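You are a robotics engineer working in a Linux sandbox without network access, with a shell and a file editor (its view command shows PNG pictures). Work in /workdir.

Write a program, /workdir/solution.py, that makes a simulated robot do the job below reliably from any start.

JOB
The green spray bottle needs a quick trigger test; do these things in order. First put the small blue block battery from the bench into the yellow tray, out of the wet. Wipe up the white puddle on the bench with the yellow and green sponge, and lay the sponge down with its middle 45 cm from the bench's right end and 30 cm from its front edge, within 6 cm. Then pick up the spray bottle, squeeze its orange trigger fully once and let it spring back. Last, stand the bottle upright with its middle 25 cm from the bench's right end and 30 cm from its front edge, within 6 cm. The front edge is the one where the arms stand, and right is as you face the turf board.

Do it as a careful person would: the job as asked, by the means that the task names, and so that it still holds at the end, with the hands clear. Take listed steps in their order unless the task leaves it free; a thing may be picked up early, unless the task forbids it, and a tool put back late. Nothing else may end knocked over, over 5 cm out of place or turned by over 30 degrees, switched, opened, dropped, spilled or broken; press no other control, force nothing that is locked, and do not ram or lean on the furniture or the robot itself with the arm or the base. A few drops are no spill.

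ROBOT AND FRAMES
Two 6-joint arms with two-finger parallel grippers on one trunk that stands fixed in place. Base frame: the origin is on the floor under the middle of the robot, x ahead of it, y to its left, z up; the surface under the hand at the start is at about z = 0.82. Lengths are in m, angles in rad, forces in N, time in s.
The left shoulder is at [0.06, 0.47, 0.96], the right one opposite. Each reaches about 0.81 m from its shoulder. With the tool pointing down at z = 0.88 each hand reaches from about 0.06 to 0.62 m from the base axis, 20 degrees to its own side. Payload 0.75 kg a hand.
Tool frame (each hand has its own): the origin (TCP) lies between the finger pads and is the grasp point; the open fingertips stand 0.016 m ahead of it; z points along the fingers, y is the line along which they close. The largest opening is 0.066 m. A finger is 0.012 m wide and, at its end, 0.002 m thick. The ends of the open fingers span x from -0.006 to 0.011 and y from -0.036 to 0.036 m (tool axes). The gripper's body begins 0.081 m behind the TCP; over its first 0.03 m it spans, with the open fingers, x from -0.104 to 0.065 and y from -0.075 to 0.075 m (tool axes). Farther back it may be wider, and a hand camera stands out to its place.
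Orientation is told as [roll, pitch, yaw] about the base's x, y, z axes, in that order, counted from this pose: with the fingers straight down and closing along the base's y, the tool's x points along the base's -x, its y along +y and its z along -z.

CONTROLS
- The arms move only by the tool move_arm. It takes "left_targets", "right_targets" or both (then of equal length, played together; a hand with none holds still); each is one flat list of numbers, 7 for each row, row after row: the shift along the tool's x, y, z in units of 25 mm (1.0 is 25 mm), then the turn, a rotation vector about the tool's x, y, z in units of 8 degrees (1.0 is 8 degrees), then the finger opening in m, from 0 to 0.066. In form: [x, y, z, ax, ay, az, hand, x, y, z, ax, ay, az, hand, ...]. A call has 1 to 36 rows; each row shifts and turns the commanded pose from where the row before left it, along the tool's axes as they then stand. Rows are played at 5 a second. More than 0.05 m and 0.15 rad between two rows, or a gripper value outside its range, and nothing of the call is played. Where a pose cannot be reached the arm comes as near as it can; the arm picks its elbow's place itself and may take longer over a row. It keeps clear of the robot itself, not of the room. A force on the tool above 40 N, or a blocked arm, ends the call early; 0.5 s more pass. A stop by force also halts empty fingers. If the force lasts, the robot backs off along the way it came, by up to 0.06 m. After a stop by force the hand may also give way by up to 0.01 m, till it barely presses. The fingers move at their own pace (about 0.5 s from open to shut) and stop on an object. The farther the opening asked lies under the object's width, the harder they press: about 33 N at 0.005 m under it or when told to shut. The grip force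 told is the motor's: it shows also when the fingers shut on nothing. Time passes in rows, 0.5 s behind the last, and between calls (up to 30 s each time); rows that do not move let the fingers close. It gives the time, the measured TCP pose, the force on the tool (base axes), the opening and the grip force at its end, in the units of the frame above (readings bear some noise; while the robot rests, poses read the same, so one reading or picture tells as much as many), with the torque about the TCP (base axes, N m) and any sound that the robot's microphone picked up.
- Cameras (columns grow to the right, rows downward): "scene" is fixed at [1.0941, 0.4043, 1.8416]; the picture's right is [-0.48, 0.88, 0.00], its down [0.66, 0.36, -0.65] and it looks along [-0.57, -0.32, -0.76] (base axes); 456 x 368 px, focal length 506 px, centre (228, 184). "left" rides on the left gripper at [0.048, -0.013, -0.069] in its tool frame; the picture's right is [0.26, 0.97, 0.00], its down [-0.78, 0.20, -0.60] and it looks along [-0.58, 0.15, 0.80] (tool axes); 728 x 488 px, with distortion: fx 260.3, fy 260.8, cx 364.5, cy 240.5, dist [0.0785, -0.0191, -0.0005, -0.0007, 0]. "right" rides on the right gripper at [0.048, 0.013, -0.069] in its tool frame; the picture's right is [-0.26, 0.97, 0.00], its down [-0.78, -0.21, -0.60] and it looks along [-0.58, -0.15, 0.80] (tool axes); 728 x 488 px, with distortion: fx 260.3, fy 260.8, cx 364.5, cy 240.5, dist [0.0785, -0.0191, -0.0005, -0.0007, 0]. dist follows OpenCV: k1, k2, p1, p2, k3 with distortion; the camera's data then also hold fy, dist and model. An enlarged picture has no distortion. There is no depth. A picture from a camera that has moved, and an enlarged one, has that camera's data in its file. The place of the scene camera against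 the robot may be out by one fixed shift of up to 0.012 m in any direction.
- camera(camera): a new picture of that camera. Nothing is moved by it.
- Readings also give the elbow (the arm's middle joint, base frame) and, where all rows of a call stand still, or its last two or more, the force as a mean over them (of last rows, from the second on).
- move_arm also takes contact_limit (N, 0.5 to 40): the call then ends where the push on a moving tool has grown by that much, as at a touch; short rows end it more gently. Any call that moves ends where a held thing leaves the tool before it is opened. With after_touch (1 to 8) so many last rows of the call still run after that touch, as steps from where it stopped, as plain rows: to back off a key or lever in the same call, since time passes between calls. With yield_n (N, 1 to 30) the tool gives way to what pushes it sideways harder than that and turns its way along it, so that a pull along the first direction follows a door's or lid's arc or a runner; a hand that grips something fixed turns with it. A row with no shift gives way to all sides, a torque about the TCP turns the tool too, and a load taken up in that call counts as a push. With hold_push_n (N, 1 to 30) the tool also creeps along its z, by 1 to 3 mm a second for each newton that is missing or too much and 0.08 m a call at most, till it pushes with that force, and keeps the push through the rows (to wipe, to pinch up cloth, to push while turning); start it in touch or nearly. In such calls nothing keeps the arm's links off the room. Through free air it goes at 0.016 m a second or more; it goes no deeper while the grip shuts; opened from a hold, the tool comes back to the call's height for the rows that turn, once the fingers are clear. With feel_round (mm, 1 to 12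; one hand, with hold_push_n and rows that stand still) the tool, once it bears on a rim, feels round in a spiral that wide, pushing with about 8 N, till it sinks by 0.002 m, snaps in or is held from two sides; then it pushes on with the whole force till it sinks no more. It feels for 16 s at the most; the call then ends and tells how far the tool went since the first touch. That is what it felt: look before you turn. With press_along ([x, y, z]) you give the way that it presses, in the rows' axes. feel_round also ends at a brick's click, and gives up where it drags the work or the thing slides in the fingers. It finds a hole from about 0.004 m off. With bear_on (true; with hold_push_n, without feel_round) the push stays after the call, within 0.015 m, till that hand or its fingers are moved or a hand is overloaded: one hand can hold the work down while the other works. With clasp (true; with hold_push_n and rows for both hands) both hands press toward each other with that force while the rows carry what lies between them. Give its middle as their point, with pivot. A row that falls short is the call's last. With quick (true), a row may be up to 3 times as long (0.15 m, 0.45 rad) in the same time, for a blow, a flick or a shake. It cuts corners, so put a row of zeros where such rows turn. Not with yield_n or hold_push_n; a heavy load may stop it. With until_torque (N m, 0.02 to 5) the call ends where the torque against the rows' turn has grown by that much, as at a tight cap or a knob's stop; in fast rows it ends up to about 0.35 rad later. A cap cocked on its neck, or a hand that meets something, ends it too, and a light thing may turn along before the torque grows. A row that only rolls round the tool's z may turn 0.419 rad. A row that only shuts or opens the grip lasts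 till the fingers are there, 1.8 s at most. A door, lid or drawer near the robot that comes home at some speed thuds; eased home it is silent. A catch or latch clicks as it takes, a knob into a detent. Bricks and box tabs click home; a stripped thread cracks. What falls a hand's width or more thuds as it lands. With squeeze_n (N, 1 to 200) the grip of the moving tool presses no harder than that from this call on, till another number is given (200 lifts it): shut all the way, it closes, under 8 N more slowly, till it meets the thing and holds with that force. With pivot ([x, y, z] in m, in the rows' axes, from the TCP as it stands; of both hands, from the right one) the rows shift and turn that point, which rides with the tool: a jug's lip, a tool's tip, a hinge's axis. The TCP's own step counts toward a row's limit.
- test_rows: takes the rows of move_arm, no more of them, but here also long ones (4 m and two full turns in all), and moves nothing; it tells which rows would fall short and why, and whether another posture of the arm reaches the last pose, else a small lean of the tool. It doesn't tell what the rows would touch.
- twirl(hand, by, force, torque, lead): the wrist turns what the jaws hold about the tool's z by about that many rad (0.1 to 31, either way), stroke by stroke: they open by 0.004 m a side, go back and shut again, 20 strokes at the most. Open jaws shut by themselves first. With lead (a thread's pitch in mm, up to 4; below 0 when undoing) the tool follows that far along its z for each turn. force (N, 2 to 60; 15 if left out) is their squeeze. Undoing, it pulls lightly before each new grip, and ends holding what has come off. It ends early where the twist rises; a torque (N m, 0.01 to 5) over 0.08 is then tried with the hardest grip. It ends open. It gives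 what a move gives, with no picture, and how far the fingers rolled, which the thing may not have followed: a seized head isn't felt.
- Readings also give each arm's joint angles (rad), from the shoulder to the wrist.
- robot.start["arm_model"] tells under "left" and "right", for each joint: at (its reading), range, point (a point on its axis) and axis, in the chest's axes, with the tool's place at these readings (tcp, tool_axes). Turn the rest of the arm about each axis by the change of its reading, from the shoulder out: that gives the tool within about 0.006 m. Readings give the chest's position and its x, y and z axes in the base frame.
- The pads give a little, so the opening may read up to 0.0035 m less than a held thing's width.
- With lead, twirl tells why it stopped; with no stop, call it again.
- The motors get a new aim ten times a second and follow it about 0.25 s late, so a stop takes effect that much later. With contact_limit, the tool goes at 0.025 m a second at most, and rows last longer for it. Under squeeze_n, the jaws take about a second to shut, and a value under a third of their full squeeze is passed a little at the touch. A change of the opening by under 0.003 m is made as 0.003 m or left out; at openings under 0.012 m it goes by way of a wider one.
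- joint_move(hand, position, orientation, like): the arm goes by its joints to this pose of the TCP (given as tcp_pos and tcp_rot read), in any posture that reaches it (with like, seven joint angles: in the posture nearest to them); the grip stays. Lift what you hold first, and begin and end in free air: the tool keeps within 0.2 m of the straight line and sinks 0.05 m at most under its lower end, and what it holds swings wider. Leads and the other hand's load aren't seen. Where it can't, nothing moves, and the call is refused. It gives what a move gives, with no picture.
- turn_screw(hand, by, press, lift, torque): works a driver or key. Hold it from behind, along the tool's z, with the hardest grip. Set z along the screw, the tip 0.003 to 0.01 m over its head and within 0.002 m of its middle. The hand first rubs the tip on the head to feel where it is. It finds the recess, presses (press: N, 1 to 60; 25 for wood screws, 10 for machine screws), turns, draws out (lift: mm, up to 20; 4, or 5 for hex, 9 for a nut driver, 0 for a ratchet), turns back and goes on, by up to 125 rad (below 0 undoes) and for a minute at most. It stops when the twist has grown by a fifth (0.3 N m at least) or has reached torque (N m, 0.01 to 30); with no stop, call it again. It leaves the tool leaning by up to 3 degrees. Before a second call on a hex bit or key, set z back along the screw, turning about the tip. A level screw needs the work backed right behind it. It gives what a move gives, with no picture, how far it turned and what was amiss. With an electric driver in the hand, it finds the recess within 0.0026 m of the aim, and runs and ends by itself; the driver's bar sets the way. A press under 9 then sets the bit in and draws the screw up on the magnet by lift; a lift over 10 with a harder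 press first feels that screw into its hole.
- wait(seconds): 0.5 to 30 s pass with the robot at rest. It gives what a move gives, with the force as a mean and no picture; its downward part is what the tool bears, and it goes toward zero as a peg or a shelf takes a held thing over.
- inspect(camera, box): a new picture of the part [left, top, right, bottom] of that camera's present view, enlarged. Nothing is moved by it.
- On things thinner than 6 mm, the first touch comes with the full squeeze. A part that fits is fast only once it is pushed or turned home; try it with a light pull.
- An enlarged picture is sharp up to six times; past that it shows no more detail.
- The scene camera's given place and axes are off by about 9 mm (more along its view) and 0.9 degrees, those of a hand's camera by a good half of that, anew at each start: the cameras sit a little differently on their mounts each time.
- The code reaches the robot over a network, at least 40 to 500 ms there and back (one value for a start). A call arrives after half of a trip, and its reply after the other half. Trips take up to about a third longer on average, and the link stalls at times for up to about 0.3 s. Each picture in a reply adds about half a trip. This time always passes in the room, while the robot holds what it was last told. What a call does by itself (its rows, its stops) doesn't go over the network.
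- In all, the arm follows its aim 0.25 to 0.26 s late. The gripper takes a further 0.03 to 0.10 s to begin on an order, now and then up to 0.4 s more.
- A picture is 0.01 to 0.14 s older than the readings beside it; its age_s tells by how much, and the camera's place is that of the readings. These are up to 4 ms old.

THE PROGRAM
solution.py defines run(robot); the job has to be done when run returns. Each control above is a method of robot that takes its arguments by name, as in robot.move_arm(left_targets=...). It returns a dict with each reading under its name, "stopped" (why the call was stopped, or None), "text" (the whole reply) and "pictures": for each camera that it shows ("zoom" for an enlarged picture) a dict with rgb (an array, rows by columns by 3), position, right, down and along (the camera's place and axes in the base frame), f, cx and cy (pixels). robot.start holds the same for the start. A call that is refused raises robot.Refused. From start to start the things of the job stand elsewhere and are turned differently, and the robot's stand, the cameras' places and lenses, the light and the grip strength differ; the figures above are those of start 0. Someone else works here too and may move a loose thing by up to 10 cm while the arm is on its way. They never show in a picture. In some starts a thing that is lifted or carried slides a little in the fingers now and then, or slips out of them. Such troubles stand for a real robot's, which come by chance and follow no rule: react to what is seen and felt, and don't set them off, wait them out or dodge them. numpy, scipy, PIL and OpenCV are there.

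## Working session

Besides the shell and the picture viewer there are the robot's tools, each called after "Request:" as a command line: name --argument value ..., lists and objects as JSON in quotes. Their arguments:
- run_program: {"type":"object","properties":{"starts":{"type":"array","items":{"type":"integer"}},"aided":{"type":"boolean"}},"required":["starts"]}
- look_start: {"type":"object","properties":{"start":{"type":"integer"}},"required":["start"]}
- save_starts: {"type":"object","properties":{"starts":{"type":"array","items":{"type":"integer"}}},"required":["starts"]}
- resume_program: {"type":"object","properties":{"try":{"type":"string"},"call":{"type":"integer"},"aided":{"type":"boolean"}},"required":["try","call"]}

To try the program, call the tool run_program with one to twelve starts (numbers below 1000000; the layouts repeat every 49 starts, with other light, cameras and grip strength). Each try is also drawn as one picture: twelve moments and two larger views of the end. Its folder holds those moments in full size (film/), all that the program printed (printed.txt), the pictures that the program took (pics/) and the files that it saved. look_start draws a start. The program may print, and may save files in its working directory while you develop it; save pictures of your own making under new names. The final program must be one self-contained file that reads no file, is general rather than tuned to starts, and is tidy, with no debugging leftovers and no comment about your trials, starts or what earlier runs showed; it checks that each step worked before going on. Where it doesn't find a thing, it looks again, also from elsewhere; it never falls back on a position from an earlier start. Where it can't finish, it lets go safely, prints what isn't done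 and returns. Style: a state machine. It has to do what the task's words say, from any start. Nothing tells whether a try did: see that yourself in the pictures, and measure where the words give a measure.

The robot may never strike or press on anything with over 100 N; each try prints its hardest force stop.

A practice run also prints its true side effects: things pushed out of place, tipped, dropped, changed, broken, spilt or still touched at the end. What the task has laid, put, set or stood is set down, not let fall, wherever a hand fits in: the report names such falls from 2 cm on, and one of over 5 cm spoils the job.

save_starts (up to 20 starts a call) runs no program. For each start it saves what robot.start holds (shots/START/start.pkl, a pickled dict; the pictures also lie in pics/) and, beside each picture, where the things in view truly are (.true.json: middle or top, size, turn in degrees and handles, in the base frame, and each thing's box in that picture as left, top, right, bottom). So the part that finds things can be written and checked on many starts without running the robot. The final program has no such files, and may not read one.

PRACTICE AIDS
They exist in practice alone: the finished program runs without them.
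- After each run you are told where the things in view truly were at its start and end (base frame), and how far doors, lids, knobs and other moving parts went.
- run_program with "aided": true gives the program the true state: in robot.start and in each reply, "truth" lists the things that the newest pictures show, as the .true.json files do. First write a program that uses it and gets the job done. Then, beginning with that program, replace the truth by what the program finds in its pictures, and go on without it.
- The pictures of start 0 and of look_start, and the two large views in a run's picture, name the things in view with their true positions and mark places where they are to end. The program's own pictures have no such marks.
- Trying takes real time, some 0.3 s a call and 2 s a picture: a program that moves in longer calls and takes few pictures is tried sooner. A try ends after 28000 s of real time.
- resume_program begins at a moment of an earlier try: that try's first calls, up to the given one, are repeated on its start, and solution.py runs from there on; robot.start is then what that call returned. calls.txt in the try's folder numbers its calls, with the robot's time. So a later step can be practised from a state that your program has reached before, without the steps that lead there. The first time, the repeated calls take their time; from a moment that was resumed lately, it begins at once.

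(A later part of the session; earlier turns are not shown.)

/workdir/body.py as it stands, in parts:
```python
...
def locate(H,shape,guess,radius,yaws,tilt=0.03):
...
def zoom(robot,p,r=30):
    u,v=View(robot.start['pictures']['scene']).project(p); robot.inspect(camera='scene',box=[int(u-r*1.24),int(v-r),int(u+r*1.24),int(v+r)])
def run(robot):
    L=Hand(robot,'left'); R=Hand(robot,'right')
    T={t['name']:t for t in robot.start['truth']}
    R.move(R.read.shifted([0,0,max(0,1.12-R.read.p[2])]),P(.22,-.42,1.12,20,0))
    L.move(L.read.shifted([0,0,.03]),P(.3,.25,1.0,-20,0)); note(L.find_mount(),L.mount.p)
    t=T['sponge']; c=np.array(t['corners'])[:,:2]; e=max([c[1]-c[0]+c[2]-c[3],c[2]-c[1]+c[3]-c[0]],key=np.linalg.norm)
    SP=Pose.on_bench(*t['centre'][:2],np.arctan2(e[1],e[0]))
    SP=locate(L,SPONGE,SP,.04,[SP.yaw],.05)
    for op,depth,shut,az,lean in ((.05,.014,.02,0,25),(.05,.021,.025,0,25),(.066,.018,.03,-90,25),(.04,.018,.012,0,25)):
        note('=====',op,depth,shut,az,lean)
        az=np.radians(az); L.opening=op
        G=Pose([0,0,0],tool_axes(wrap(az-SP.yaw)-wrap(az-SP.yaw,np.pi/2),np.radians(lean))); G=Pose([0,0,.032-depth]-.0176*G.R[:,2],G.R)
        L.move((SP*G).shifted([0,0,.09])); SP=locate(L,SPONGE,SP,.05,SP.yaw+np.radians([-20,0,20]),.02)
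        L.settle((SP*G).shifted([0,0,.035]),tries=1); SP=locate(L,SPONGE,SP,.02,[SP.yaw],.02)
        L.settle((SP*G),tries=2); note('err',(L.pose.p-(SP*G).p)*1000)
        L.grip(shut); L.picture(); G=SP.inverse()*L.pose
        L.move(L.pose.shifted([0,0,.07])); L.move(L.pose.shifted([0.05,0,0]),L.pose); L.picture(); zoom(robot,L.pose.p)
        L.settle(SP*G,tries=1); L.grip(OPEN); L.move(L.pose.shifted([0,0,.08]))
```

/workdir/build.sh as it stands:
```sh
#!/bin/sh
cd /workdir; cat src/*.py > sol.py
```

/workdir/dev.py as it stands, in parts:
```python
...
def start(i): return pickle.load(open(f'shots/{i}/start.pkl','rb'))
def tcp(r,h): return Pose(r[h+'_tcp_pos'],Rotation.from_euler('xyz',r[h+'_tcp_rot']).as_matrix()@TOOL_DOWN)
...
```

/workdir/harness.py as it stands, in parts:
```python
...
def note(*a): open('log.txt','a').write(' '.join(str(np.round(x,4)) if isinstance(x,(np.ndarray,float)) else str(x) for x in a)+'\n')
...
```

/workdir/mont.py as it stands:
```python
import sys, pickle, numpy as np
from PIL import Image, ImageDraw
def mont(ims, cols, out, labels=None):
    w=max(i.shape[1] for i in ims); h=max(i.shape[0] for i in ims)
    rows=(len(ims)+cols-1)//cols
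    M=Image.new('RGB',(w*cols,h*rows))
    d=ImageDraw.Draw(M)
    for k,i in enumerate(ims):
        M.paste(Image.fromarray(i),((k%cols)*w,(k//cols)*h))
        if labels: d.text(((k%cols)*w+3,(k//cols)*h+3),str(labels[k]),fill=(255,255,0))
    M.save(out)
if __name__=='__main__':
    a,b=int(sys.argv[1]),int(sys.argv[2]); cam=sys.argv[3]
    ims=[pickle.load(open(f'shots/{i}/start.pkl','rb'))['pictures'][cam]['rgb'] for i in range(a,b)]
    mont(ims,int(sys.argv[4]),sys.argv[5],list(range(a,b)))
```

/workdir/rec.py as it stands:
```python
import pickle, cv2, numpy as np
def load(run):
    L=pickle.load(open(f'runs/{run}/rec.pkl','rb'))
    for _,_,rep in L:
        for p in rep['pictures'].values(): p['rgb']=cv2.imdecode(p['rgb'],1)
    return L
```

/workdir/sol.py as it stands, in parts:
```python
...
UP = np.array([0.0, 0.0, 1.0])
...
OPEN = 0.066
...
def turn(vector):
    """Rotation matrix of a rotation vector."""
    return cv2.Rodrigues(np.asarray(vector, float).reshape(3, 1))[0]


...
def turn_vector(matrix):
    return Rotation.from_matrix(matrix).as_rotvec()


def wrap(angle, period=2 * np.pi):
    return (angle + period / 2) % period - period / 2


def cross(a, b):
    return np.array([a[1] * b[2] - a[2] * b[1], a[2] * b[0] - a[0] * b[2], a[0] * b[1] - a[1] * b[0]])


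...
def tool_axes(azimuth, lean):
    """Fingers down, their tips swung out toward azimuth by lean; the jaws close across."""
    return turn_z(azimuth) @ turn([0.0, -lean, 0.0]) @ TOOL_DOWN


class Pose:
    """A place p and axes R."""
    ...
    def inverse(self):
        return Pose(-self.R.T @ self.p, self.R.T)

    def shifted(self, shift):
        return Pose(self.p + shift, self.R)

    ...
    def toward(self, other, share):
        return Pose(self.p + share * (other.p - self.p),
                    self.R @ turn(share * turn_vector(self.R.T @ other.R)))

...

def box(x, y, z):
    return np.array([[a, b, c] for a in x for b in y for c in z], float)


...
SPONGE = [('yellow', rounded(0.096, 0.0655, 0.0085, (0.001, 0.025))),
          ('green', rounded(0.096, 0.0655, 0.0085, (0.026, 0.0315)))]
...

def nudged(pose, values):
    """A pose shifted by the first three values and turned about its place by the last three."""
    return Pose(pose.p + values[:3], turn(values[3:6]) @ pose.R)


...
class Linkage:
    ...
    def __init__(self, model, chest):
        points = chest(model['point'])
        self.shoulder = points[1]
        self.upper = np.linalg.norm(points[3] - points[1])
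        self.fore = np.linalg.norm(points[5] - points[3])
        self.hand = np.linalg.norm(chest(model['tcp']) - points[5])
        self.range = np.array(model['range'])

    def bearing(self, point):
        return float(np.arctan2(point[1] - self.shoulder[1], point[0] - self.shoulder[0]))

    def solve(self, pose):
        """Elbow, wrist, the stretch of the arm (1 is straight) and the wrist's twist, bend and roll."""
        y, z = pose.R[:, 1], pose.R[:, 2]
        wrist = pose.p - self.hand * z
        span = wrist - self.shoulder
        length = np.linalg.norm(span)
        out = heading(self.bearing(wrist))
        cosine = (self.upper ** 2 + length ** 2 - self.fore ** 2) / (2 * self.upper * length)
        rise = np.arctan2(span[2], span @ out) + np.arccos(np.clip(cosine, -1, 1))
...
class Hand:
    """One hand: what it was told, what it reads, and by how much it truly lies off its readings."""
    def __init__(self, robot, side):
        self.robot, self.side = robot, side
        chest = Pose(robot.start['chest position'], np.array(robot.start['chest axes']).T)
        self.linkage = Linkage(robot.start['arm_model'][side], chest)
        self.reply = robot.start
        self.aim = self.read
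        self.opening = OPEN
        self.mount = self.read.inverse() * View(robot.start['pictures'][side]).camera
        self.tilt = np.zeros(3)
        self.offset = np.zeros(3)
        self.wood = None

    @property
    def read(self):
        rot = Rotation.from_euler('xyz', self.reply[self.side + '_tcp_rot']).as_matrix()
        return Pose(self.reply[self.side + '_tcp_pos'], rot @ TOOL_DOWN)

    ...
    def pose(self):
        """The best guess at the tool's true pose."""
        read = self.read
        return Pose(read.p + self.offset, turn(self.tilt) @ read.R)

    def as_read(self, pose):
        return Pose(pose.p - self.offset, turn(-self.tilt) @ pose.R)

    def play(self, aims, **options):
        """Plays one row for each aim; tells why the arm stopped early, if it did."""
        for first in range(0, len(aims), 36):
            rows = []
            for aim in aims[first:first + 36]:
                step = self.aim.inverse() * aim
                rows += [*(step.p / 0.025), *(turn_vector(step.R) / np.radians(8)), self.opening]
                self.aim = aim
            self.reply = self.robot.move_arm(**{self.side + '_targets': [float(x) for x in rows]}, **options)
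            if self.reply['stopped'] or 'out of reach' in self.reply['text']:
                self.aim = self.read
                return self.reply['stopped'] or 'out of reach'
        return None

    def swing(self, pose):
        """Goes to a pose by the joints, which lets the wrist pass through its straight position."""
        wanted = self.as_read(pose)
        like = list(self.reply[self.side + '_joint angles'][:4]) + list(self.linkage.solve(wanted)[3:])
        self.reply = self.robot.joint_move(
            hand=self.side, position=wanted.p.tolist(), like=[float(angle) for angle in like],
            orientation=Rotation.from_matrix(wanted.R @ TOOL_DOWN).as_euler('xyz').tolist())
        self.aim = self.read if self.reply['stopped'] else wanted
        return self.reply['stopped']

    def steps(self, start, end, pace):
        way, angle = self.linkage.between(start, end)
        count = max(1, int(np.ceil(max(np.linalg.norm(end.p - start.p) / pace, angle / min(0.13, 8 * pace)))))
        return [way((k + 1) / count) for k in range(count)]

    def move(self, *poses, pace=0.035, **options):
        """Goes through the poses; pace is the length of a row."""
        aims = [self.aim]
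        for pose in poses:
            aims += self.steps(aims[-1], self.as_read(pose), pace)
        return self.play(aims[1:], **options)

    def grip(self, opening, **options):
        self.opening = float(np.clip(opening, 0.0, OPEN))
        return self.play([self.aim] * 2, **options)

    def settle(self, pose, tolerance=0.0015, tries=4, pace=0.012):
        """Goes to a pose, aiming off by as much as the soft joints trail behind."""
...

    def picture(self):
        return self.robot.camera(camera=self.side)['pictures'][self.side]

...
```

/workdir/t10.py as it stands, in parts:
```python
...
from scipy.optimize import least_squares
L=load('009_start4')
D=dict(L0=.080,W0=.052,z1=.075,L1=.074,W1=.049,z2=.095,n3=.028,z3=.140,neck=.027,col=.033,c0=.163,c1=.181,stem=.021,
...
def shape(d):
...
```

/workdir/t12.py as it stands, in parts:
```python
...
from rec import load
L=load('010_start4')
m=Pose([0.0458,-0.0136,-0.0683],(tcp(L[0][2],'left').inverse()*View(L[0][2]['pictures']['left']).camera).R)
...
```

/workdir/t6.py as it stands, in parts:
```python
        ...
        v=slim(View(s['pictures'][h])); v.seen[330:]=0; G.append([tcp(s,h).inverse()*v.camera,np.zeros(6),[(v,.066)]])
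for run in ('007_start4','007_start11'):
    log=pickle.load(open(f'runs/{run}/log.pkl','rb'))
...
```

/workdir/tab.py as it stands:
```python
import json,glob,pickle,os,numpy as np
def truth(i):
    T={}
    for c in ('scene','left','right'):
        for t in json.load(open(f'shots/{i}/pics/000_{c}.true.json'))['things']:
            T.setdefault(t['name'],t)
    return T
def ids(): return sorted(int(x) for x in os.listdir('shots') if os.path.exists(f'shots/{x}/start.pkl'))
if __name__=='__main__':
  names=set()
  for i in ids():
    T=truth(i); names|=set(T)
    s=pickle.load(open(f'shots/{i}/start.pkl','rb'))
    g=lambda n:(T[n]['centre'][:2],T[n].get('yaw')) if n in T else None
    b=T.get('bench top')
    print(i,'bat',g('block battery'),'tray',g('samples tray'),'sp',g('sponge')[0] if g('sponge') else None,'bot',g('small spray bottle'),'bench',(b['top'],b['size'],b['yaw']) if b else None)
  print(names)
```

```bash
cd /workdir; grep -v "camera {" runs/011_start4/log.txt | grep -E "locate|err|=====|w 0.0[0-3]" | cut -c1-120; cat > pics.py <<'E'
import sys
from mont import *
from rec import load
import cv2
run=sys.argv[1]; L=load(run)
k=float(sys.argv[3]) if len(sys.argv)>3 else .5; cols=int(sys.argv[4]) if len(sys.argv)>4 else 4
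sel=[]
for s in sys.argv[2].split(','):
    a=s.split('-'); sel+=range(int(a[0]),min(int(a[-1])+1,len(L)))
P=[(f'{n} {c}',p['rgb']) for n in sel for c,p in L[n][2]['pictures'].items()]
mont([cv2.resize(im,None,fx=k*488/im.shape[0],fy=k*488/im.shape[0],interpolation=cv2.INTER_AREA) for _,im in P],cols,'v/z.png',[n for n,_ in P])
E
python3 pics.py 011_start4 9-64 .4 5
```

```text
locate (1.0, 142) [0.3287 0.1364 0.82  ] 172.4778 dz 0.009 tilt [-4.7448  0.9608  0.    ]
===== 0.05 0.014 0.02 0 25
locate (1.0, 140) [0.3359 0.1355 0.82  ] 173.0117 dz 0.0026 tilt [-4.3007  2.9131  0.0846]
locate (0.9777777777777777, 176) [0.3357 0.1346 0.82  ] 172.4836 dz 0.0013 tilt [-4.1953  3.3203  0.1026]
err [ 0.5121 -2.7707  1.9282]
  #11 14.4 l 2  [0.3295, 0.1332, 0.8574] F [-1.9, 2.1, 3.2] w 0.0179 5.1 ['stopped in row 1 (left hand): the held thing 
  #13 16.6 l 3  [0.3281, 0.1376, 0.9056] F [-1.9, 2.8, -0.8] w 0.019 0.1 ['stopped in row 3 (left hand): the held thing 
  #14 18.2 l 4  [0.3304, 0.1379, 0.8981] F [8.0, -13.8, -5.0] w 0.019 0.1 
  #17 20.4 l 4  [0.3292, 0.1306, 0.8723] F [2.0, -1.4, 5.5] w 0.019 0.2 
===== 0.05 0.021 0.025 0 25
locate (1.0, 144) [0.3358 0.1422 0.82  ] 170.4699 dz 0.0023 tilt [-4.3821  3.6115  0.1078]
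locate (0.9411764705882353, 192) [0.3349 0.141  0.82  ] 169.798 dz 0.0008 tilt [-4.2002  3.3903  0.1051]
err [ 2.9323 -3.4318  4.7497]
  #26 31.6 l 2  [0.3311, 0.1376, 0.855] F [-1.6, 1.3, 7.0] w 0.0239 3.6 ['stopped in row 1 (left hand): the held thing l
  #28 33.9 l 3  [0.3293, 0.1404, 0.9091] F [-0.8, -0.6, -9.9] w 0.0263 0.0 
  #29 35.4 l 4  [0.3299, 0.1408, 0.8965] F [7.9, -12.2, -4.4] w 0.0263 0.0 
  #32 38.0 l 4  [0.3327, 0.1373, 0.8701] F [1.2, -1.8, 7.6] w 0.0226 1.1 
===== 0.066 0.018 0.03 -90 25
locate (1.0, 127) [0.3242 0.1503 0.82  ] 172.2553 dz 0.0124 tilt [-4.106   3.0527  0.0955]
locate (0.9053627760252366, 287) [0.3209 0.149  0.82  ] 171.6632 dz 0.0104 tilt [-2.5623  3.1298  0.1395]
err [ 2.7186 -2.8122  5.9267]
  #41 51.6 l 2  [0.3245, 0.1539, 0.845] F [0.7, 0.6, 21.7] w 0.0309 6.9 
  #43 53.9 l 3  [0.322, 0.1565, 0.8987] F [-1.3, 1.1, -0.3] w 0.0296 0.0 ['stopped in row 3 (left hand): the held thing 
  #44 55.4 l 4  [0.3232, 0.1593, 0.8893] F [12.3, -8.8, -3.5] w 0.0296 0.0 
  #47 57.7 l 4  [0.3255, 0.1507, 0.862] F [1.7, -1.1, 8.0] w 0.0299 0.0 
===== 0.04 0.018 0.012 0 25
  #50 63.8 l 13  [0.3136, 0.1519, 0.9315] F [-4.8, 12.2, -1.7] w 0.0398 0.0 
locate (1.0, 146) [0.3115 0.152  0.82  ] 173.5376 dz 0.0028 tilt [-3.6595  3.241   0.1119]
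  #52 65.9 l 5  [0.307, 0.1493, 0.8865] F [1.1, -2.3, 6.2] w 0.0398 0.0 
locate (0.943502824858757, 167) [0.3114 0.1499 0.82  ] 173.1053 dz 0.001 tilt [-3.8151  3.5091  0.1161]
  #54 67.9 l 4  [0.3063, 0.1479, 0.8584] F [1.6, -2.3, 14.9] w 0.0398 0.0 
  #55 68.8 l 1  [0.3057, 0.1475, 0.854] F [-0.3, -1.2, 18.3] w 0.0398 0.1 
err [ 1.6952 -3.2535  5.0148]
  #56 71.3 l 2  [0.3063, 0.1461, 0.8565] F [-1.6, 2.5, 5.8] w 0.0135 7.7 ['stopped in row 2 (left hand): the held thing 
  #58 73.5 l 3  [0.3034, 0.1499, 0.9095] F [-1.5, 1.0, -0.4] w 0.0125 0.1 ['stopped in row 3 (left hand): the held thing
  #59 75.1 l 4  [0.3068, 0.1491, 0.9013] F [7.4, -12.6, -4.2] w 0.0125 0.0 
  #62 77.3 l 4  [0.3049, 0.1451, 0.8718] F [2.0, -2.7, 6.1] w 0.0125 0.0 
```

View /workdir/v/z.png

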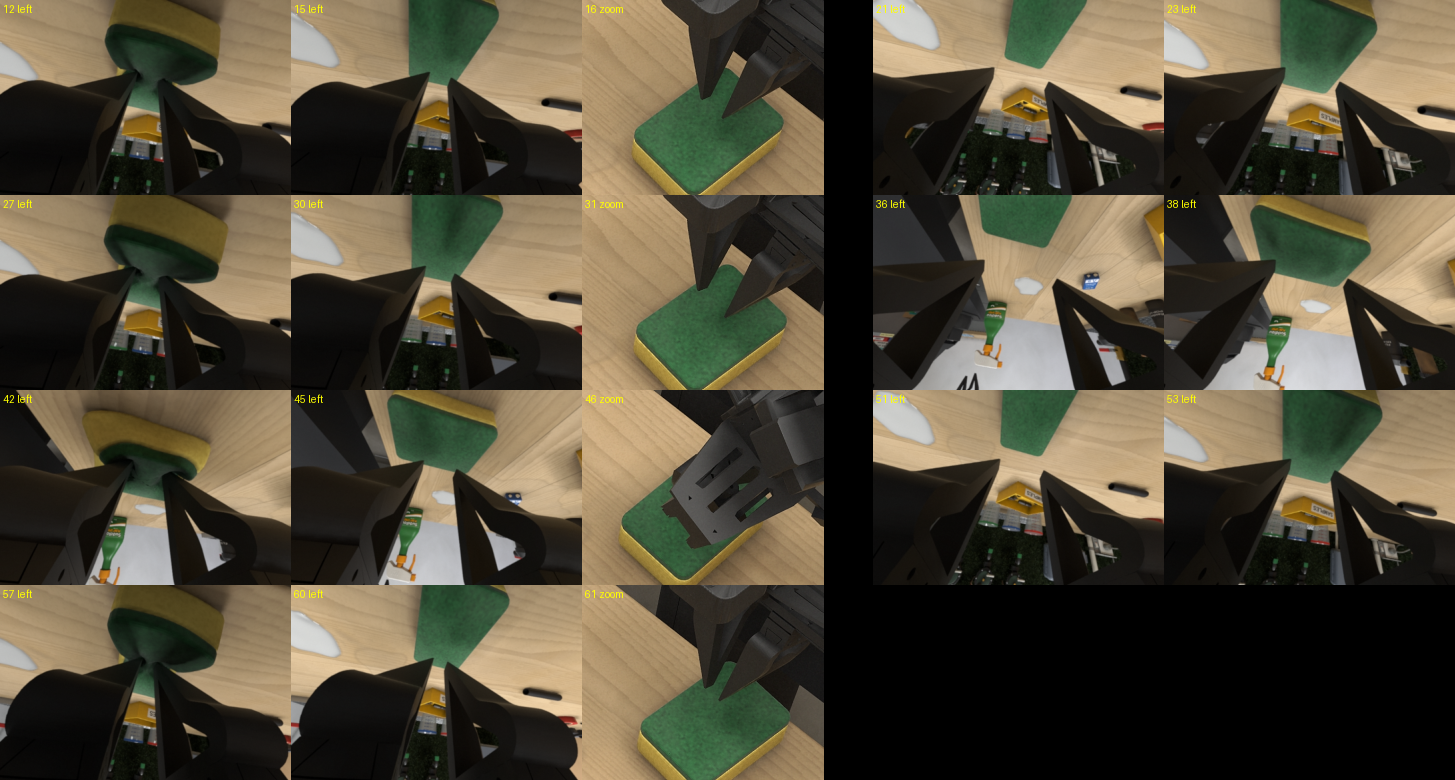

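```bash
cd /workdir; python3 - <<'E'
b=open('body.py').read()
b=b[:b.index('    for op,depth')]+'''
    for side,lean,shut,dy,dz in ((1,30,.046,0,0),(-1,30,.04,0,0),(1,0,.05,0,0),(-1,15,.044,.002,-.003),(1,20,.044,-.002,.003)):
        note('=====',side,lean,shut)
        az=0; L.opening=OPEN
        A=tool_axes(wrap(az-SP.yaw)-wrap(az-SP.yaw,np.pi),np.radians(lean)); across=A[:,1]*side; along=cross(across,UP)
        def at(roll,out,height):
            Rr=turn(along*np.radians(roll))@A
            tip=-across*(.033+out)+[0,0,height]
            return Pose(tip-Rr@[.003,-side*.033,.0176],Rr)
        L.move(SP*at(12,.005,.11)); SP=locate(L,SPONGE,SP,.05,SP.yaw+np.radians([-20,0,20]),.02)
        L.settle(SP*at(12,.005,.06),tries=1); SP=locate(L,SPONGE,SP,.02,[SP.yaw],.02)
        L.settle(SP*at(12,.005,.04),tries=1); SP=locate(L,SPONGE,SP,.02,[SP.yaw],.02)
        g=SP*at(12,.005+dy,.024+dz); L.settle(g,tries=1); note('err',(L.pose.p-g.p)*1000); L.picture()
        g=SP*at(12,-.004,.024+dz); L.settle(g,tries=2,pace=.004); note('err',(L.pose.p-g.p)*1000)
        trail=L.aim.p-L.read.p
        L.move((SP*at(0,-.007,.024+dz)).shifted(trail),(SP*at(0,-.009,.008)).shifted(trail),pace=.005); note('err',(L.pose.p-(SP*at(0,-.009,.008)).p)*1000); L.picture()
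        L.grip(shut); G=(SP.shifted(.009*SP.R@across)).inverse()*L.pose; SP=SP.shifted(.009*SP.R@across)
        L.move(L.pose.shifted([0,0,.07])); L.move(L.pose.shifted([0.05,0,0]),L.pose); L.picture(); zoom(robot,L.pose.p)
        L.settle(SP*G,tries=1); L.grip(OPEN); L.move(L.pose.shifted([0,0,.08]),pace=.015); zoom(robot,SP.p)
'''
open('body.py','w').write(b)
E
./build.sh; cat sol.py body.py harness.py > solution.py
```

```text
(no output)
```

Request:
run_program --starts '[4]' --aided true

```text
start 4: the program crashed; ended at 101 s after 90 calls; force stops 0; side effects: sponge is still touched; picture: runs/012_start4/film.png
truly, at the start (base frame, m): block battery middle [0.509, 0.033, 0.828], turned 29.0 degrees; samples tray middle [0.566, 0.203, 0.84], turned -117.0 degrees; sponge middle [0.325, 0.137, 0.836]; bench top top [0.615, 0.32, 0.82], turned -90.0 degrees; small spray bottle trigger middle [0.322, -0.219, 1.0], turned to -0.0 degrees (shut 0.0, open 20.0); small spray bottle middle [0.291, -0.223, 0.932], turned -173.0 degrees; barbed tee middle [0.533, 0.189, 0.831], turned -117.0 degrees; barbed end stop middle [0.574, 0.155, 0.831], turned -127.0 degrees; barbed elbow middle [0.563, 0.247, 0.831], turned -117.0 degrees; pipe offcut middle [0.406, 0.4, 0.828], turned -90.0 degrees; barbed joiner middle [0.608, 0.215, 0.831], turned -109.0 degrees; catch cup middle [0.721, 0.09, 0.868], turned -90.0 degrees
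truly, at the end (base frame, m): block battery middle [0.509, 0.033, 0.828], turned 29.0 degrees; samples tray middle [0.566, 0.203, 0.84], turned -117.0 degrees; sponge middle [0.32, 0.143, 0.899]; small spray bottle trigger middle [0.322, -0.219, 1.0], turned to -0.0 degrees (shut 0.0, open 20.0); small spray bottle middle [0.291, -0.223, 0.932], turned -173.0 degrees; barbed tee middle [0.533, 0.189, 0.831], turned -117.0 degrees; barbed end stop middle [0.574, 0.155, 0.831], turned -127.0 degrees; barbed elbow middle [0.563, 0.247, 0.831], turned -117.0 degrees; pipe offcut middle [0.406, 0.4, 0.828], turned -90.0 degrees; barbed joiner middle [0.608, 0.215, 0.831], turned -109.0 degrees; catch cup middle [0.721, 0.09, 0.868], turned -90.0 degrees; catch cup middle [0.731, 0.19, 0.868], turned -90.0 degrees; sprinkler cap with the green nozzle middle [0.736, -0.015, 0.911], turned -90.0 degrees; catch cup middle [0.726, 0.29, 0.868], turned -90.0 degrees; sprinkler riser with the green nozzle middle [0.736, -0.015, 0.882], slid to -0.0 (shut 0.0, open 0.045)
truly, parts that move: small spray bottle trigger turns from 0 (shut) to 20 (open) degrees: -0 at the start, -0 to -0 on the way, -0 at the end; sprinkler riser with the green nozzle slides from 0 (shut) to 45 (open) mm: -0 at the start, -0 to -0 on the way, -0 at the end
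Traceback (most recent call last):
  File "solution.py", line 649, in run
    try: _run(_Rec(robot))
         ~~~~^^^^^^^^^^^^^
  File "solution.py", line 617, in run
    L.move(SP*at(12,.005,.11)); SP=locate(L,SPONGE,SP,.05,SP.yaw+np.radians([-20,0,20]),.02)
                                   ~~~~~~^^^^^^^^^^^^^^^^^^^^^^^^^^^^^^^^^^^^^^^^^^^^^^^^^^^
  File "solution.py", line 577, in locate
    sc,x,o=best; H.offset[2]+=x[3]; H.tilt=turn_vector(turn([x[4],x[5],0])@turn(H.tilt))
    ^^^^^^
TypeError: cannot unpack non-iterable NoneType object
```

```bash
cd /workdir; grep -v "camera {" runs/012_start4/log.txt | grep -E "locate|err|=====|w 0.0[0-5]|stopped" | cut -c1-120; python3 - <<'E'
from rec import load
L=load('012_start4'); n=[k for k,(a,kw,r) in enumerate(L) if r['pictures'] and k>4]
sel=[k for j,k in enumerate(n) if j%8>=3]
import os; os.system('python3 pics.py 012_start4 '+','.join(map(str,sel))+' .42 5')
E
```

```text
locate (1.0, 142) [0.3287 0.1364 0.82  ] 172.4778 dz 0.009 tilt [-4.7448  0.9608  0.    ]
===== 1 30 0.046
locate (1.0, 129) [0.3408 0.1326 0.82  ] 173.6245 dz -0.0011 tilt [-4.7249  2.1737  0.0504]
locate (0.9395604395604396, 171) [0.3374 0.1336 0.82  ] 172.8451 dz -0.002 tilt [-4.0411  3.4808  0.1173]
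locate (1.0, 191) [0.3368 0.1328 0.82  ] 172.7779 dz -0.0026 tilt [-3.9208  3.3952  0.118 ]
err [ 0.2891 -0.8307  1.3046]
err [ 0.3576  2.1407 -6.5954]
err [ 1.5008 -3.7883 10.3999]
  #17 19.9 l 2  [0.3333, 0.139, 0.8575] F [2.0, -1.2, 2.4] w 0.0473 4.7 
  #18 21.3 l 3  [0.3313, 0.1434, 0.9169] F [-0.1, -0.3, -9.7] w 0.0473 4.4 
  #19 22.8 l 4  [0.3324, 0.144, 0.909] F [7.1, -11.6, -5.1] w 0.0473 3.9 
  #22 25.3 l 5  [0.3339, 0.1379, 0.8741] F [0.5, -1.8, 6.7] w 0.0473 4.2 
===== -1 30 0.04
locate (1.0, 129) [0.3385 0.1384 0.82  ] 173.7925 dz 0.0044 tilt [-4.55    3.4172  0.1   ]
locate (1.0, 164) [0.3366 0.137  0.82  ] 173.3905 dz 0.0032 tilt [-4.5162  3.6922  0.112 ]
locate (0.9578059071729957, 227) [0.3369 0.1359 0.82  ] 173.2054 dz 0.0021 tilt [-4.2965  3.6912  0.119 ]
err [-1.2921 -1.1938  0.3976]
err [-0.5273  0.243  -0.5024]
err [ 0.1614  0.1804 -0.7072]
  #38 42.8 l 2  [0.3297, 0.1264, 0.8422] F [-2.6, 11.3, 4.1] w 0.0416 7.2 
  #39 44.1 l 3  [0.329, 0.1272, 0.9008] F [0.0, -0.1, -8.3] w 0.0416 7.6 
  #40 45.6 l 4  [0.3313, 0.1251, 0.8936] F [6.7, -12.6, -6.2] w 0.0416 7.4 
  #43 48.1 l 5  [0.3297, 0.1257, 0.8582] F [1.5, -3.3, 6.1] w 0.0416 7.0 
===== 1 0 0.05
locate (0.9861111111111112, 213) [0.3402 0.1374 0.82  ] 168.9927 dz 0.0049 tilt [-3.7833  3.2316  0.1184]
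locate (0.933579335793358, 253) [0.3408 0.1373 0.82  ] 168.5277 dz 0.0034 tilt [-3.6663  2.4152  0.0947]
locate (0.8322368421052632, 253) [0.3401 0.1373 0.82  ] 168.258 dz 0.0026 tilt [-3.7638  2.2786  0.0883]
err [ 0.5367 -0.0593 -0.5377]
err [-0.7948  1.029  -8.7377]
err [ 0.4962 -1.3551 10.3388]
  #59 66.9 l 2  [0.3453, 0.1444, 0.8524] F [-0.4, -2.3, 1.3] w 0.0491 3.2 
  #60 68.7 l 3  [0.3433, 0.1447, 0.9091] F [1.8, -1.0, -8.3] w 0.0512 0.1 
  #61 70.2 l 4  [0.3445, 0.1448, 0.9014] F [11.9, -14.2, -1.1] w 0.0512 0.1 
  #64 72.7 l 5  [0.3465, 0.1425, 0.8669] F [2.1, -1.1, 6.8] w 0.0512 0.0 
===== -1 15 0.044
locate (1.0, 143) [0.3369 0.1479 0.82  ] 170.0159 dz 0.009 tilt [-4.1041  2.6979  0.0953]
locate (1.0, 167) [0.3348 0.1455 0.82  ] 169.6182 dz 0.0075 tilt [-4.512   3.0519  0.0983]
locate (0.9956140350877193, 227) [0.3353 0.1449 0.82  ] 169.1981 dz 0.0066 tilt [-4.5441  2.7132  0.0841]
err [-1.2263 -1.3063  0.5057]
err [-1.2648  0.2988 -1.8943]
err [ 1.6001 -1.4509  3.5783]
  #80 90.2 l 2  [0.3336, 0.1346, 0.8423] F [-3.7, 5.1, 4.3] w 0.0439 0.1 
  #81 91.5 l 3  [0.3314, 0.1359, 0.9002] F [0.7, -0.2, -8.8] w 0.0439 0.0 
  #82 93.0 l 4  [0.3322, 0.1355, 0.8928] F [10.0, -13.0, -1.7] w 0.0439 0.5 
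  #85 95.5 l 5  [0.3351, 0.1305, 0.8616] F [2.7, -3.2, 9.6] w 0.0442 0.3 
===== 1 20 0.044
```

View /workdir/v/z.png

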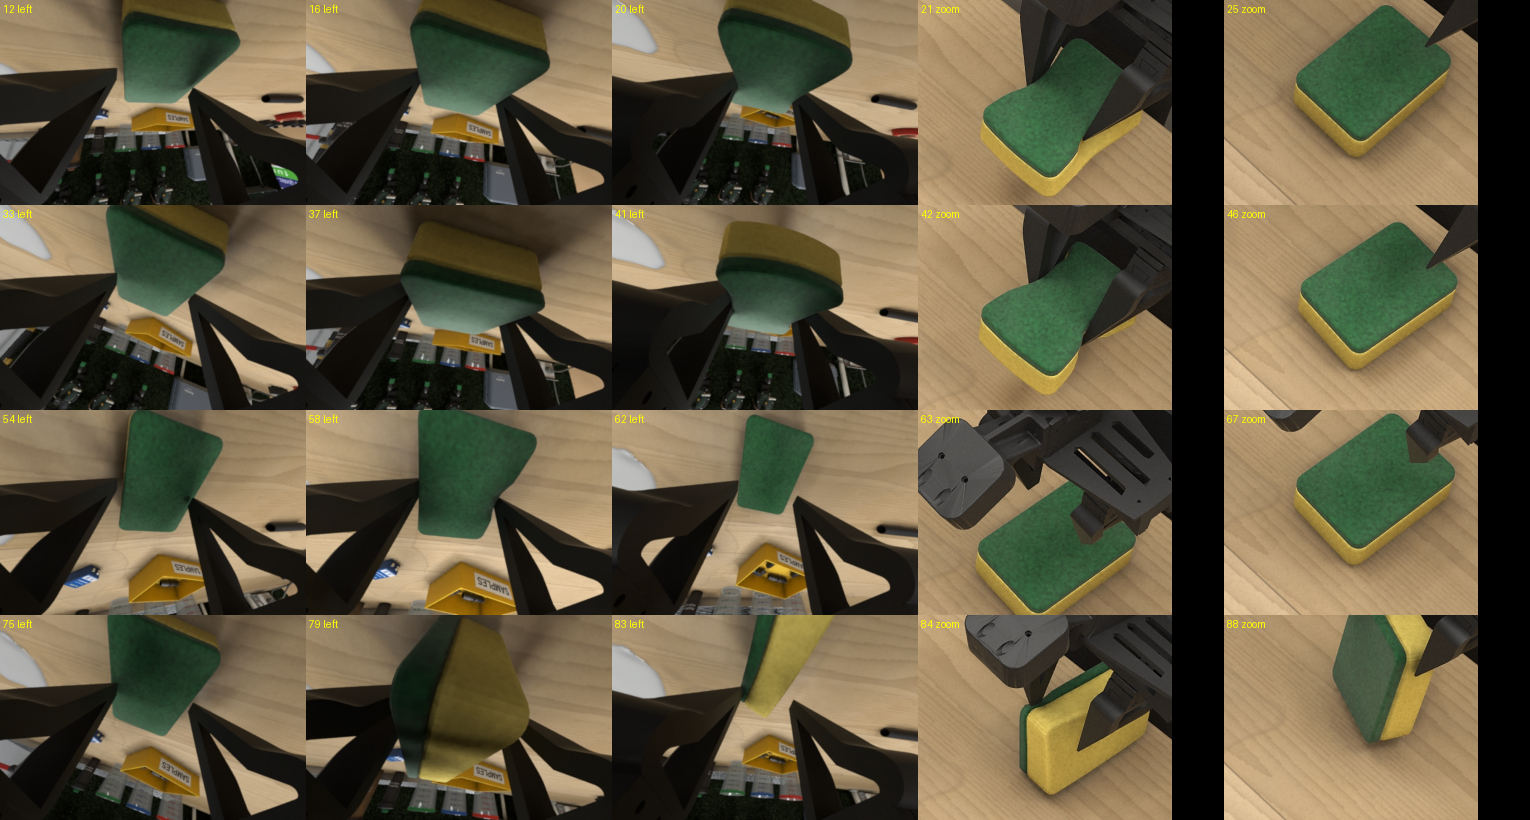

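```bash
cd /workdir; cat > t13.py <<'E'
from dev import *
from rec import load
import matplotlib; matplotlib.use('Agg'); import matplotlib.pyplot as plt
def jac(model,chest,q):
    T=Pose(np.zeros(3),np.eye(3)); ax=[];pt=[]
    for j in range(7):
        a=T.R@np.array(model['axis'][j]); p=T(np.array(model['point'][j])); ax.append(a); pt.append(p)
        Rj=turn(a*(q[j]-model['at'][j])); T=Pose(p-Rj@p,Rj)*T
    tcp_=T(np.array(model['tcp']))
    return np.array([np.r_[cross(a,tcp_-p),a] for a,p in zip(ax,pt)]).T[:,[0,1,3,4,5,6]]
def series(run,h):
    L=load(run); s=L[0][2]; aim=tcp(s,h); q0=np.array(s[h+'_joint angles']); out=[]
    for n,(name,kw,r) in enumerate(L):
        if name=='joint_move' or r.get('stopped'): break
        if h+'_targets' not in kw: continue
        for row in np.reshape(kw[h+'_targets'],(-1,7)): aim=aim*Pose(row[:3]*.025,turn(row[3:6]*np.radians(8)))
        rd=tcp(r,h); q=np.array(r[h+'_joint angles']); J=jac(s['arm_model'][h],None,q)
        e=np.linalg.solve(J,np.r_[aim.p-rd.p,turn_vector(aim.R@rd.R.T)])
        out.append(np.r_[n,(q-q0)[[0,1,3,4,5,6]],e]); q0=q
    return np.array(out)
if __name__=='__main__':
    fig,A=plt.subplots(2,3,figsize=(15,8))
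    for run,h in (('012_start4','left'),('010_start4','left'),('009_start4','right'),('007_start11','left')):
        if not os.path.exists(f'runs/{run}/rec.pkl'): continue
        o=series(run,h)
        for j in range(6): A.flat[j].plot(np.arcsinh(o[:,1+j]/.005),o[:,7+j]*1000,'.',label=run+h); A.flat[j].set_title(f'j{j}'); A.flat[j].grid(True)
    A.flat[0].legend(); plt.tight_layout(); plt.savefig('v/z.png',dpi=80)
    o=series('012_start4','left'); np.set_printoptions(precision=1)
    for r in o[2:20]: print(int(r[0]),r[1:7]*1000,r[7:]*1000)
E
python3 t13.py
```

```text
Traceback (most recent call last):
  File "/workdir/t13.py", line 3, in <module>
    import matplotlib; matplotlib.use('Agg'); import matplotlib.pyplot as plt
    ^^^^^^^^^^^^^^^^^
ModuleNotFoundError: No module named 'matplotlib'
```

View /workdir/v/z.png

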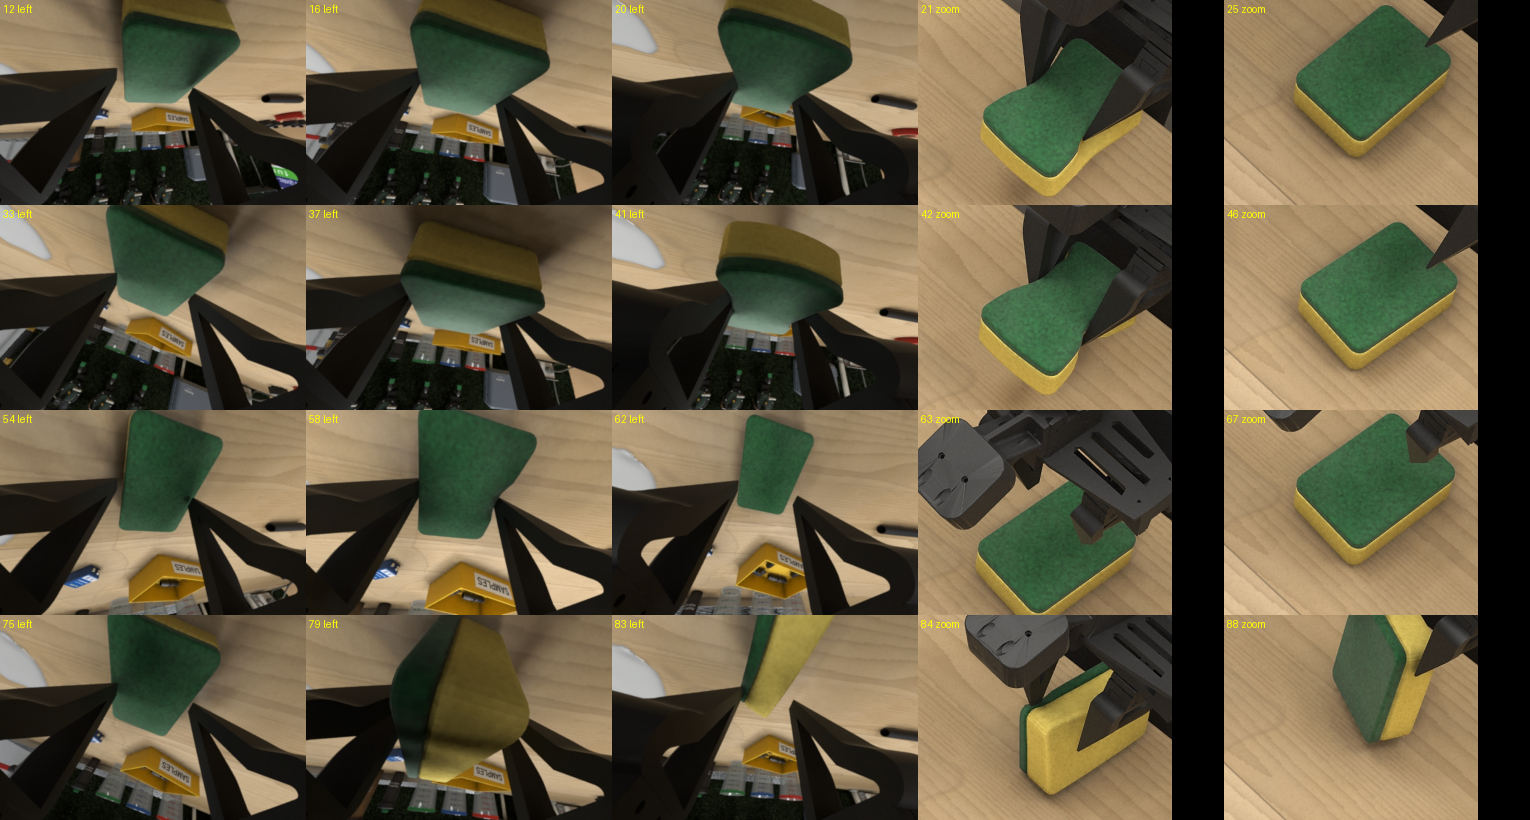

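```bash
cd /workdir; python3 - <<'E'
s=open('t13.py').read()
s=s.replace("import matplotlib; matplotlib.use('Agg'); import matplotlib.pyplot as plt\n","")
s=s[:s.index("if __name__")]+'''if __name__=='__main__':
    np.set_printoptions(precision=1)
    for run,h in (('012_start4','left'),('010_start4','left'),('009_start4','right')):
        o=series(run,h); print(run,h)
        for j in range(6):
            up,dn=o[o[:,1+j]>.004,7+j]*1000,o[o[:,1+j]<-.004,7+j]*1000
            print(j,'up %.1f sd %.1f n %d | down %.1f sd %.1f n %d'%(np.median(up),up.std(),len(up),np.median(dn),dn.std(),len(dn)))
    o=series('012_start4','left')
    for r in o[1:24]: print(int(r[0]),' '.join('%5.0f'%x for x in r[1:7]*1000),' | ',' '.join('%5.1f'%x for x in r[7:]*1000))
'''
open('t13.py','w').write(s)
E
python3 t13.py
```

```text
012_start4 left
0 up 3.3 sd 2.5 n 14 | down -2.2 sd 3.4 n 12
1 up 13.1 sd 13.6 n 28 | down -19.8 sd 9.4 n 13
2 up 7.5 sd 4.4 n 25 | down -6.7 sd 9.7 n 20
3 up 2.8 sd 4.5 n 15 | down -0.4 sd 4.7 n 23
4 up 4.6 sd 5.4 n 17 | down -2.7 sd 5.7 n 30
5 up -1.8 sd 5.8 n 27 | down -4.6 sd 4.8 n 19
010_start4 left
0 up 2.9 sd 1.2 n 5 | down -2.2 sd 5.0 n 9
1 up 11.0 sd 15.2 n 18 | down -27.4 sd 16.6 n 8
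2 up 10.7 sd 7.1 n 16 | down 3.9 sd 15.3 n 13
3 up -4.0 sd 8.0 n 15 | down -2.3 sd 6.0 n 9
4 up 0.3 sd 9.5 n 10 | down -5.3 sd 6.2 n 19
5 up -0.4 sd 5.7 n 9 | down -4.0 sd 4.5 n 15
009_start4 right
0 up 1.3 sd 0.0 n 1 | down 0.3 sd 3.8 n 4
1 up 13.6 sd 9.2 n 5 | down -10.2 sd 12.5 n 2
2 up 4.0 sd 6.8 n 3 | down -14.5 sd 2.2 n 5
3 up -5.2 sd 5.5 n 5 | down -5.8 sd 0.2 n 2
4 up 1.7 sd 3.9 n 4 | down -0.1 sd 2.3 n 5
5 up -0.7 sd 2.3 n 2 | down -2.0 sd 3.2 n 5
5   434   312  -101  -656  -188   846  |    6.1  28.5 -28.9   1.6  15.4  -1.7
7     0   131   -28   -50   -47    84  |   -2.0  14.4 -13.2  -0.4  -2.8   1.4
9    -1     7    56   -54   -84    85  |    2.3  11.8   4.1  -0.3  -4.4  -4.4
11     5    21    33   -18   -42    30  |    2.4  17.9  -0.9   3.9   3.8  -6.5
13    -2     2    31   -10    -7     5  |   -5.0   3.0  -1.6   8.6   2.2  -7.9
14   -10     0     0     5    -2    -3  |   -1.9 -13.8   0.3   6.4   0.2  -5.5
15   -58   -93   157   -58  -275   147  |   -2.0   5.9  11.1  -3.4  -6.7   1.2
17     0     0     0    -2     0     0  |   -1.6   6.2   9.7  -2.2  -5.7   1.7
18     2  -125   -57   137   151  -198  |   -2.5 -15.7 -17.2  12.5   3.2 -13.9
19    -4    19     2    -6    -8     4  |    3.4 -18.8  -2.0   5.4   8.9  -3.5
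22     2    66    54  -117  -129   180  |    2.6  18.7   4.7  -7.5  -8.1  10.7
23     2     2     1    -7     0    10  |    1.7  16.5   3.2   1.2  -6.4  -1.8
24     3  -127   -90   152   176  -227  |   -3.3 -19.8 -12.6   5.2   7.3  -4.6
26   -78  -114   110    98  -192   -42  |   -4.4 -19.8   9.1   7.7  -6.9  -9.4
28    -4    72    73  -145  -138   192  |    6.7   7.6  14.4 -11.2  -4.3  13.7
30    19    70    30  -115   -44   138  |    3.5  12.1   7.5   4.2  -1.8 -10.2
32     2    38     7   -45   -35    44  |   -0.6  13.7   7.2   2.3  -2.7  -6.0
34     4    17   -16    12     7    -6  |    6.5  14.9  -6.1   1.5   6.0   2.4
35     8     2   -12     0    11     7  |    3.8  13.3  -5.5   2.3   0.7   0.5
36    70   145  -138    17   215   -50  |    3.7   9.9  -2.6  -2.6  -4.1   3.6
38     4     2    -2    -8    -2    10  |   -0.1   8.0  -1.4   7.5  -4.5  -9.9
39     1  -119   -61   137   143  -199  |   -1.8 -26.5  -2.7   7.6   4.6  -7.0
40    -1    26   -12    -1    -2    -3  |    3.2 -25.8  13.3   0.5   2.2   2.6
```

```bash
cd /workdir; python3 - <<'E'
s=open('src/40_arm.py').read()
s=s.replace("""        self.range = np.array(model['range'])
""","""        self.range = np.array(model['range'])
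        self.joints = list(zip(points, np.array(model['axis']) @ chest.R.T, model['at']))

    def jacobian(self, angles, point):
        \"\"\"How a point of the tool shifts and turns with each of the six joints that move.\"\"\"
        frame, columns = Pose(np.zeros(3), np.eye(3)), []
        for (pivot, axis, zero), angle in zip(self.joints, angles):
            pivot, axis = frame(pivot), frame.R @ axis
            columns.append(np.concatenate([cross(axis, point - pivot), axis]))
            rotation = turn(axis * (angle - zero))
            frame = Pose(pivot - rotation @ pivot, rotation) * frame
        return np.delete(columns, 2, axis=0).T
""")
s=s.replace("""        self.wood = None

    @property
    def read""","""        self.wood = None
        self.lead = np.array([[-0.0025, -0.019, -0.007, -0.003, -0.004, -0.004], [0.003, 0.013, 0.007, 0.003, 0.004, 0.004]])

    @property
    def read""")
s=s.replace("""    def picture(self):""","""    def creep(self, pose, pace=0.004, **options):
        wanted, read = self.as_read(pose), self.read
        jacobian = self.linkage.jacobian(self.reply[self.side + '_joint angles'], read.p)
        inverse = np.linalg.inv(jacobian)
        travel, lag = inverse @ gap(wanted, read), inverse @ gap(self.aim, read)
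        way = (travel > 0).astype(int)
        need = np.where(np.abs(travel) > 0.001, self.lead[way, range(6)], np.clip(lag, *(0.7 * self.lead)))
        ahead = jacobian @ need
        aims = [read] + self.steps(read, wanted, pace)
        aims.insert(-1, aims[-2].toward(aims[-1], 0.7))
        stopped = self.play([nudged(aim, ahead) for aim in aims], **options)
        if not stopped:
            moved, lag = inverse @ gap(self.read, read), inverse @ gap(self.aim, self.read)
            for k in np.flatnonzero(moved * np.sign(travel) > 0.004):
                self.lead[way[k], k] += 0.3 * np.clip(lag[k] - self.lead[way[k], k], -0.006, 0.006)
        return stopped

    def picture(self):""")
open('src/40_arm.py','w').write(s)
s=open('src/30_vision.py').read()
a=s.index("\n\ndef nudged"); nud=s[a:]; s=s[:a]; open('src/30_vision.py','w').write(s)
g=open('src/10_geometry.py').read()
g=g.replace("\n\ndef box(",nud+'''

def gap(to, start):
    """The six values by which one pose has to be nudged to reach another."""
    return np.concatenate([to.p - start.p, turn_vector(to.R @ start.R.T)])


def box(''')
open('src/10_geometry.py','w').write(g)
b=open('body.py').read(); open('body_sponge.py','w').write(b)
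b=b[:b.index('def run(robot):')]+'''
def run(robot):
    L=Hand(robot,'left'); R=Hand(robot,'right'); rng=np.random.default_rng(0)
    R.move(R.read.shifted([0,0,max(0,1.12-R.read.p[2])]),P(.22,-.42,1.12,20,0))
    for base in (P(.35,.2,.93,0,30),P(.53,.1,.95,-50,25)):
        L.move(base)
        for mode in ('settle','creep'):
            E=[]
            for k in range(14):
                g=base.shifted(rng.uniform(-1,1,3)*.006)
                e=[]
                for t in range(2):
                    L.settle(g,tries=1,pace=.004) if mode=='settle' else L.creep(g)
                    e+=list((L.read.p-g.p)*1000)
                E.append(e)
            note('RES',mode,np.sqrt(np.mean(np.square(E),0)).round(1),np.abs(E).max(0).round(1))
        note('RES',(L.lead*1000).round(1).tolist())
'''
open('body.py','w').write(b)
E
./build.sh; cat sol.py body.py harness.py > solution.py
```

```text
(no output)
```

Request:
run_program --starts '[11]' --aided false

```text
start 11: the program ran to its end; ended at 160 s after 115 calls; force stops 0; side effects: sponge was laid on the spill, not wiped over it; picture: runs/013_start11/film.png
truly, at the start (base frame, m): block battery middle [0.61, 0.119, 0.828], turned -144.0 degrees; samples tray middle [0.557, 0.285, 0.84], turned -40.0 degrees; sponge middle [0.283, 0.164, 0.836]; bench top top [0.615, 0.37, 0.82], turned -90.0 degrees; small spray bottle trigger middle [0.29, -0.117, 1.0], turned to -0.0 degrees (shut 0.0, open 20.0); small spray bottle middle [0.288, -0.086, 0.932], turned 93.0 degrees; barbed elbow middle [0.513, 0.292, 0.831], turned -40.0 degrees; sprinkler cap with the brown nozzle middle [0.718, -0.035, 0.946], turned -90.0 degrees; filter head middle [0.713, -0.13, 0.917], turned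 -90.0 degrees; barbed tee middle [0.564, 0.249, 0.831], turned -40.0 degrees; sprinkler riser with the brown nozzle middle [0.718, -0.035, 0.9], slid to -0.0 (shut 0.0, open 0.08); tall pop-up sprinkler middle [0.718, -0.035, 0.88], turned -90.0 degrees; pipe offcut middle [0.393, 0.45, 0.828], turned -90.0 degrees; sprinkler cap with the green nozzle middle [0.723, 0.035, 0.911], turned -90.0 degrees; barbed joiner middle [0.554, 0.329, 0.831], turned -32.0 degrees; filter bowl middle [0.713, -0.13, 0.861], turned -90.0 degrees
truly, at the end (base frame, m): block battery middle [0.61, 0.119, 0.828], turned -144.0 degrees; samples tray middle [0.557, 0.285, 0.84], turned -40.0 degrees; sponge middle [0.283, 0.164, 0.836]; bench top top [0.615, 0.37, 0.82], turned -90.0 degrees; small spray bottle trigger middle [0.29, -0.117, 1.0], turned to -0.0 degrees (shut 0.0, open 20.0); small spray bottle middle [0.288, -0.086, 0.932], turned 93.0 degrees; barbed tee middle [0.564, 0.249, 0.831], turned -40.0 degrees; catch cup middle [0.708, 0.14, 0.868], turned -90.0 degrees; sprinkler cap with the green nozzle middle [0.723, 0.035, 0.911], turned -90.0 degrees; sprinkler riser with the green nozzle middle [0.723, 0.035, 0.882], slid to -0.0 (shut 0.0, open 0.045); barbed elbow middle [0.513, 0.292, 0.831], turned -40.0 degrees; short pop-up sprinkler middle [0.723, 0.035, 0.862], turned -90.0 degrees; barbed end stop middle [0.606, 0.283, 0.831], turned -50.0 degrees; sprinkler cap with the brown nozzle middle [0.718, -0.035, 0.946], turned -90.0 degrees; sprinkler riser with the brown nozzle middle [0.718, -0.035, 0.9], slid to -0.0 (shut 0.0, open 0.08); tall pop-up sprinkler middle [0.718, -0.035, 0.88], turned -90.0 degrees
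truly, parts that move: small spray bottle trigger turns from 0 (shut) to 20 (open) degrees: -0 at the start, -0 to -0 on the way, -0 at the end; sprinkler riser with the brown nozzle slides from 0 (shut) to 80 (open) mm: -0 at the start, -0 to -0 on the way, -0 at the end; sprinkler riser with the green nozzle slides from 0 (shut) to 45 (open) mm: -0 at the start, -0 to -0 on the way, -0 at the end
```

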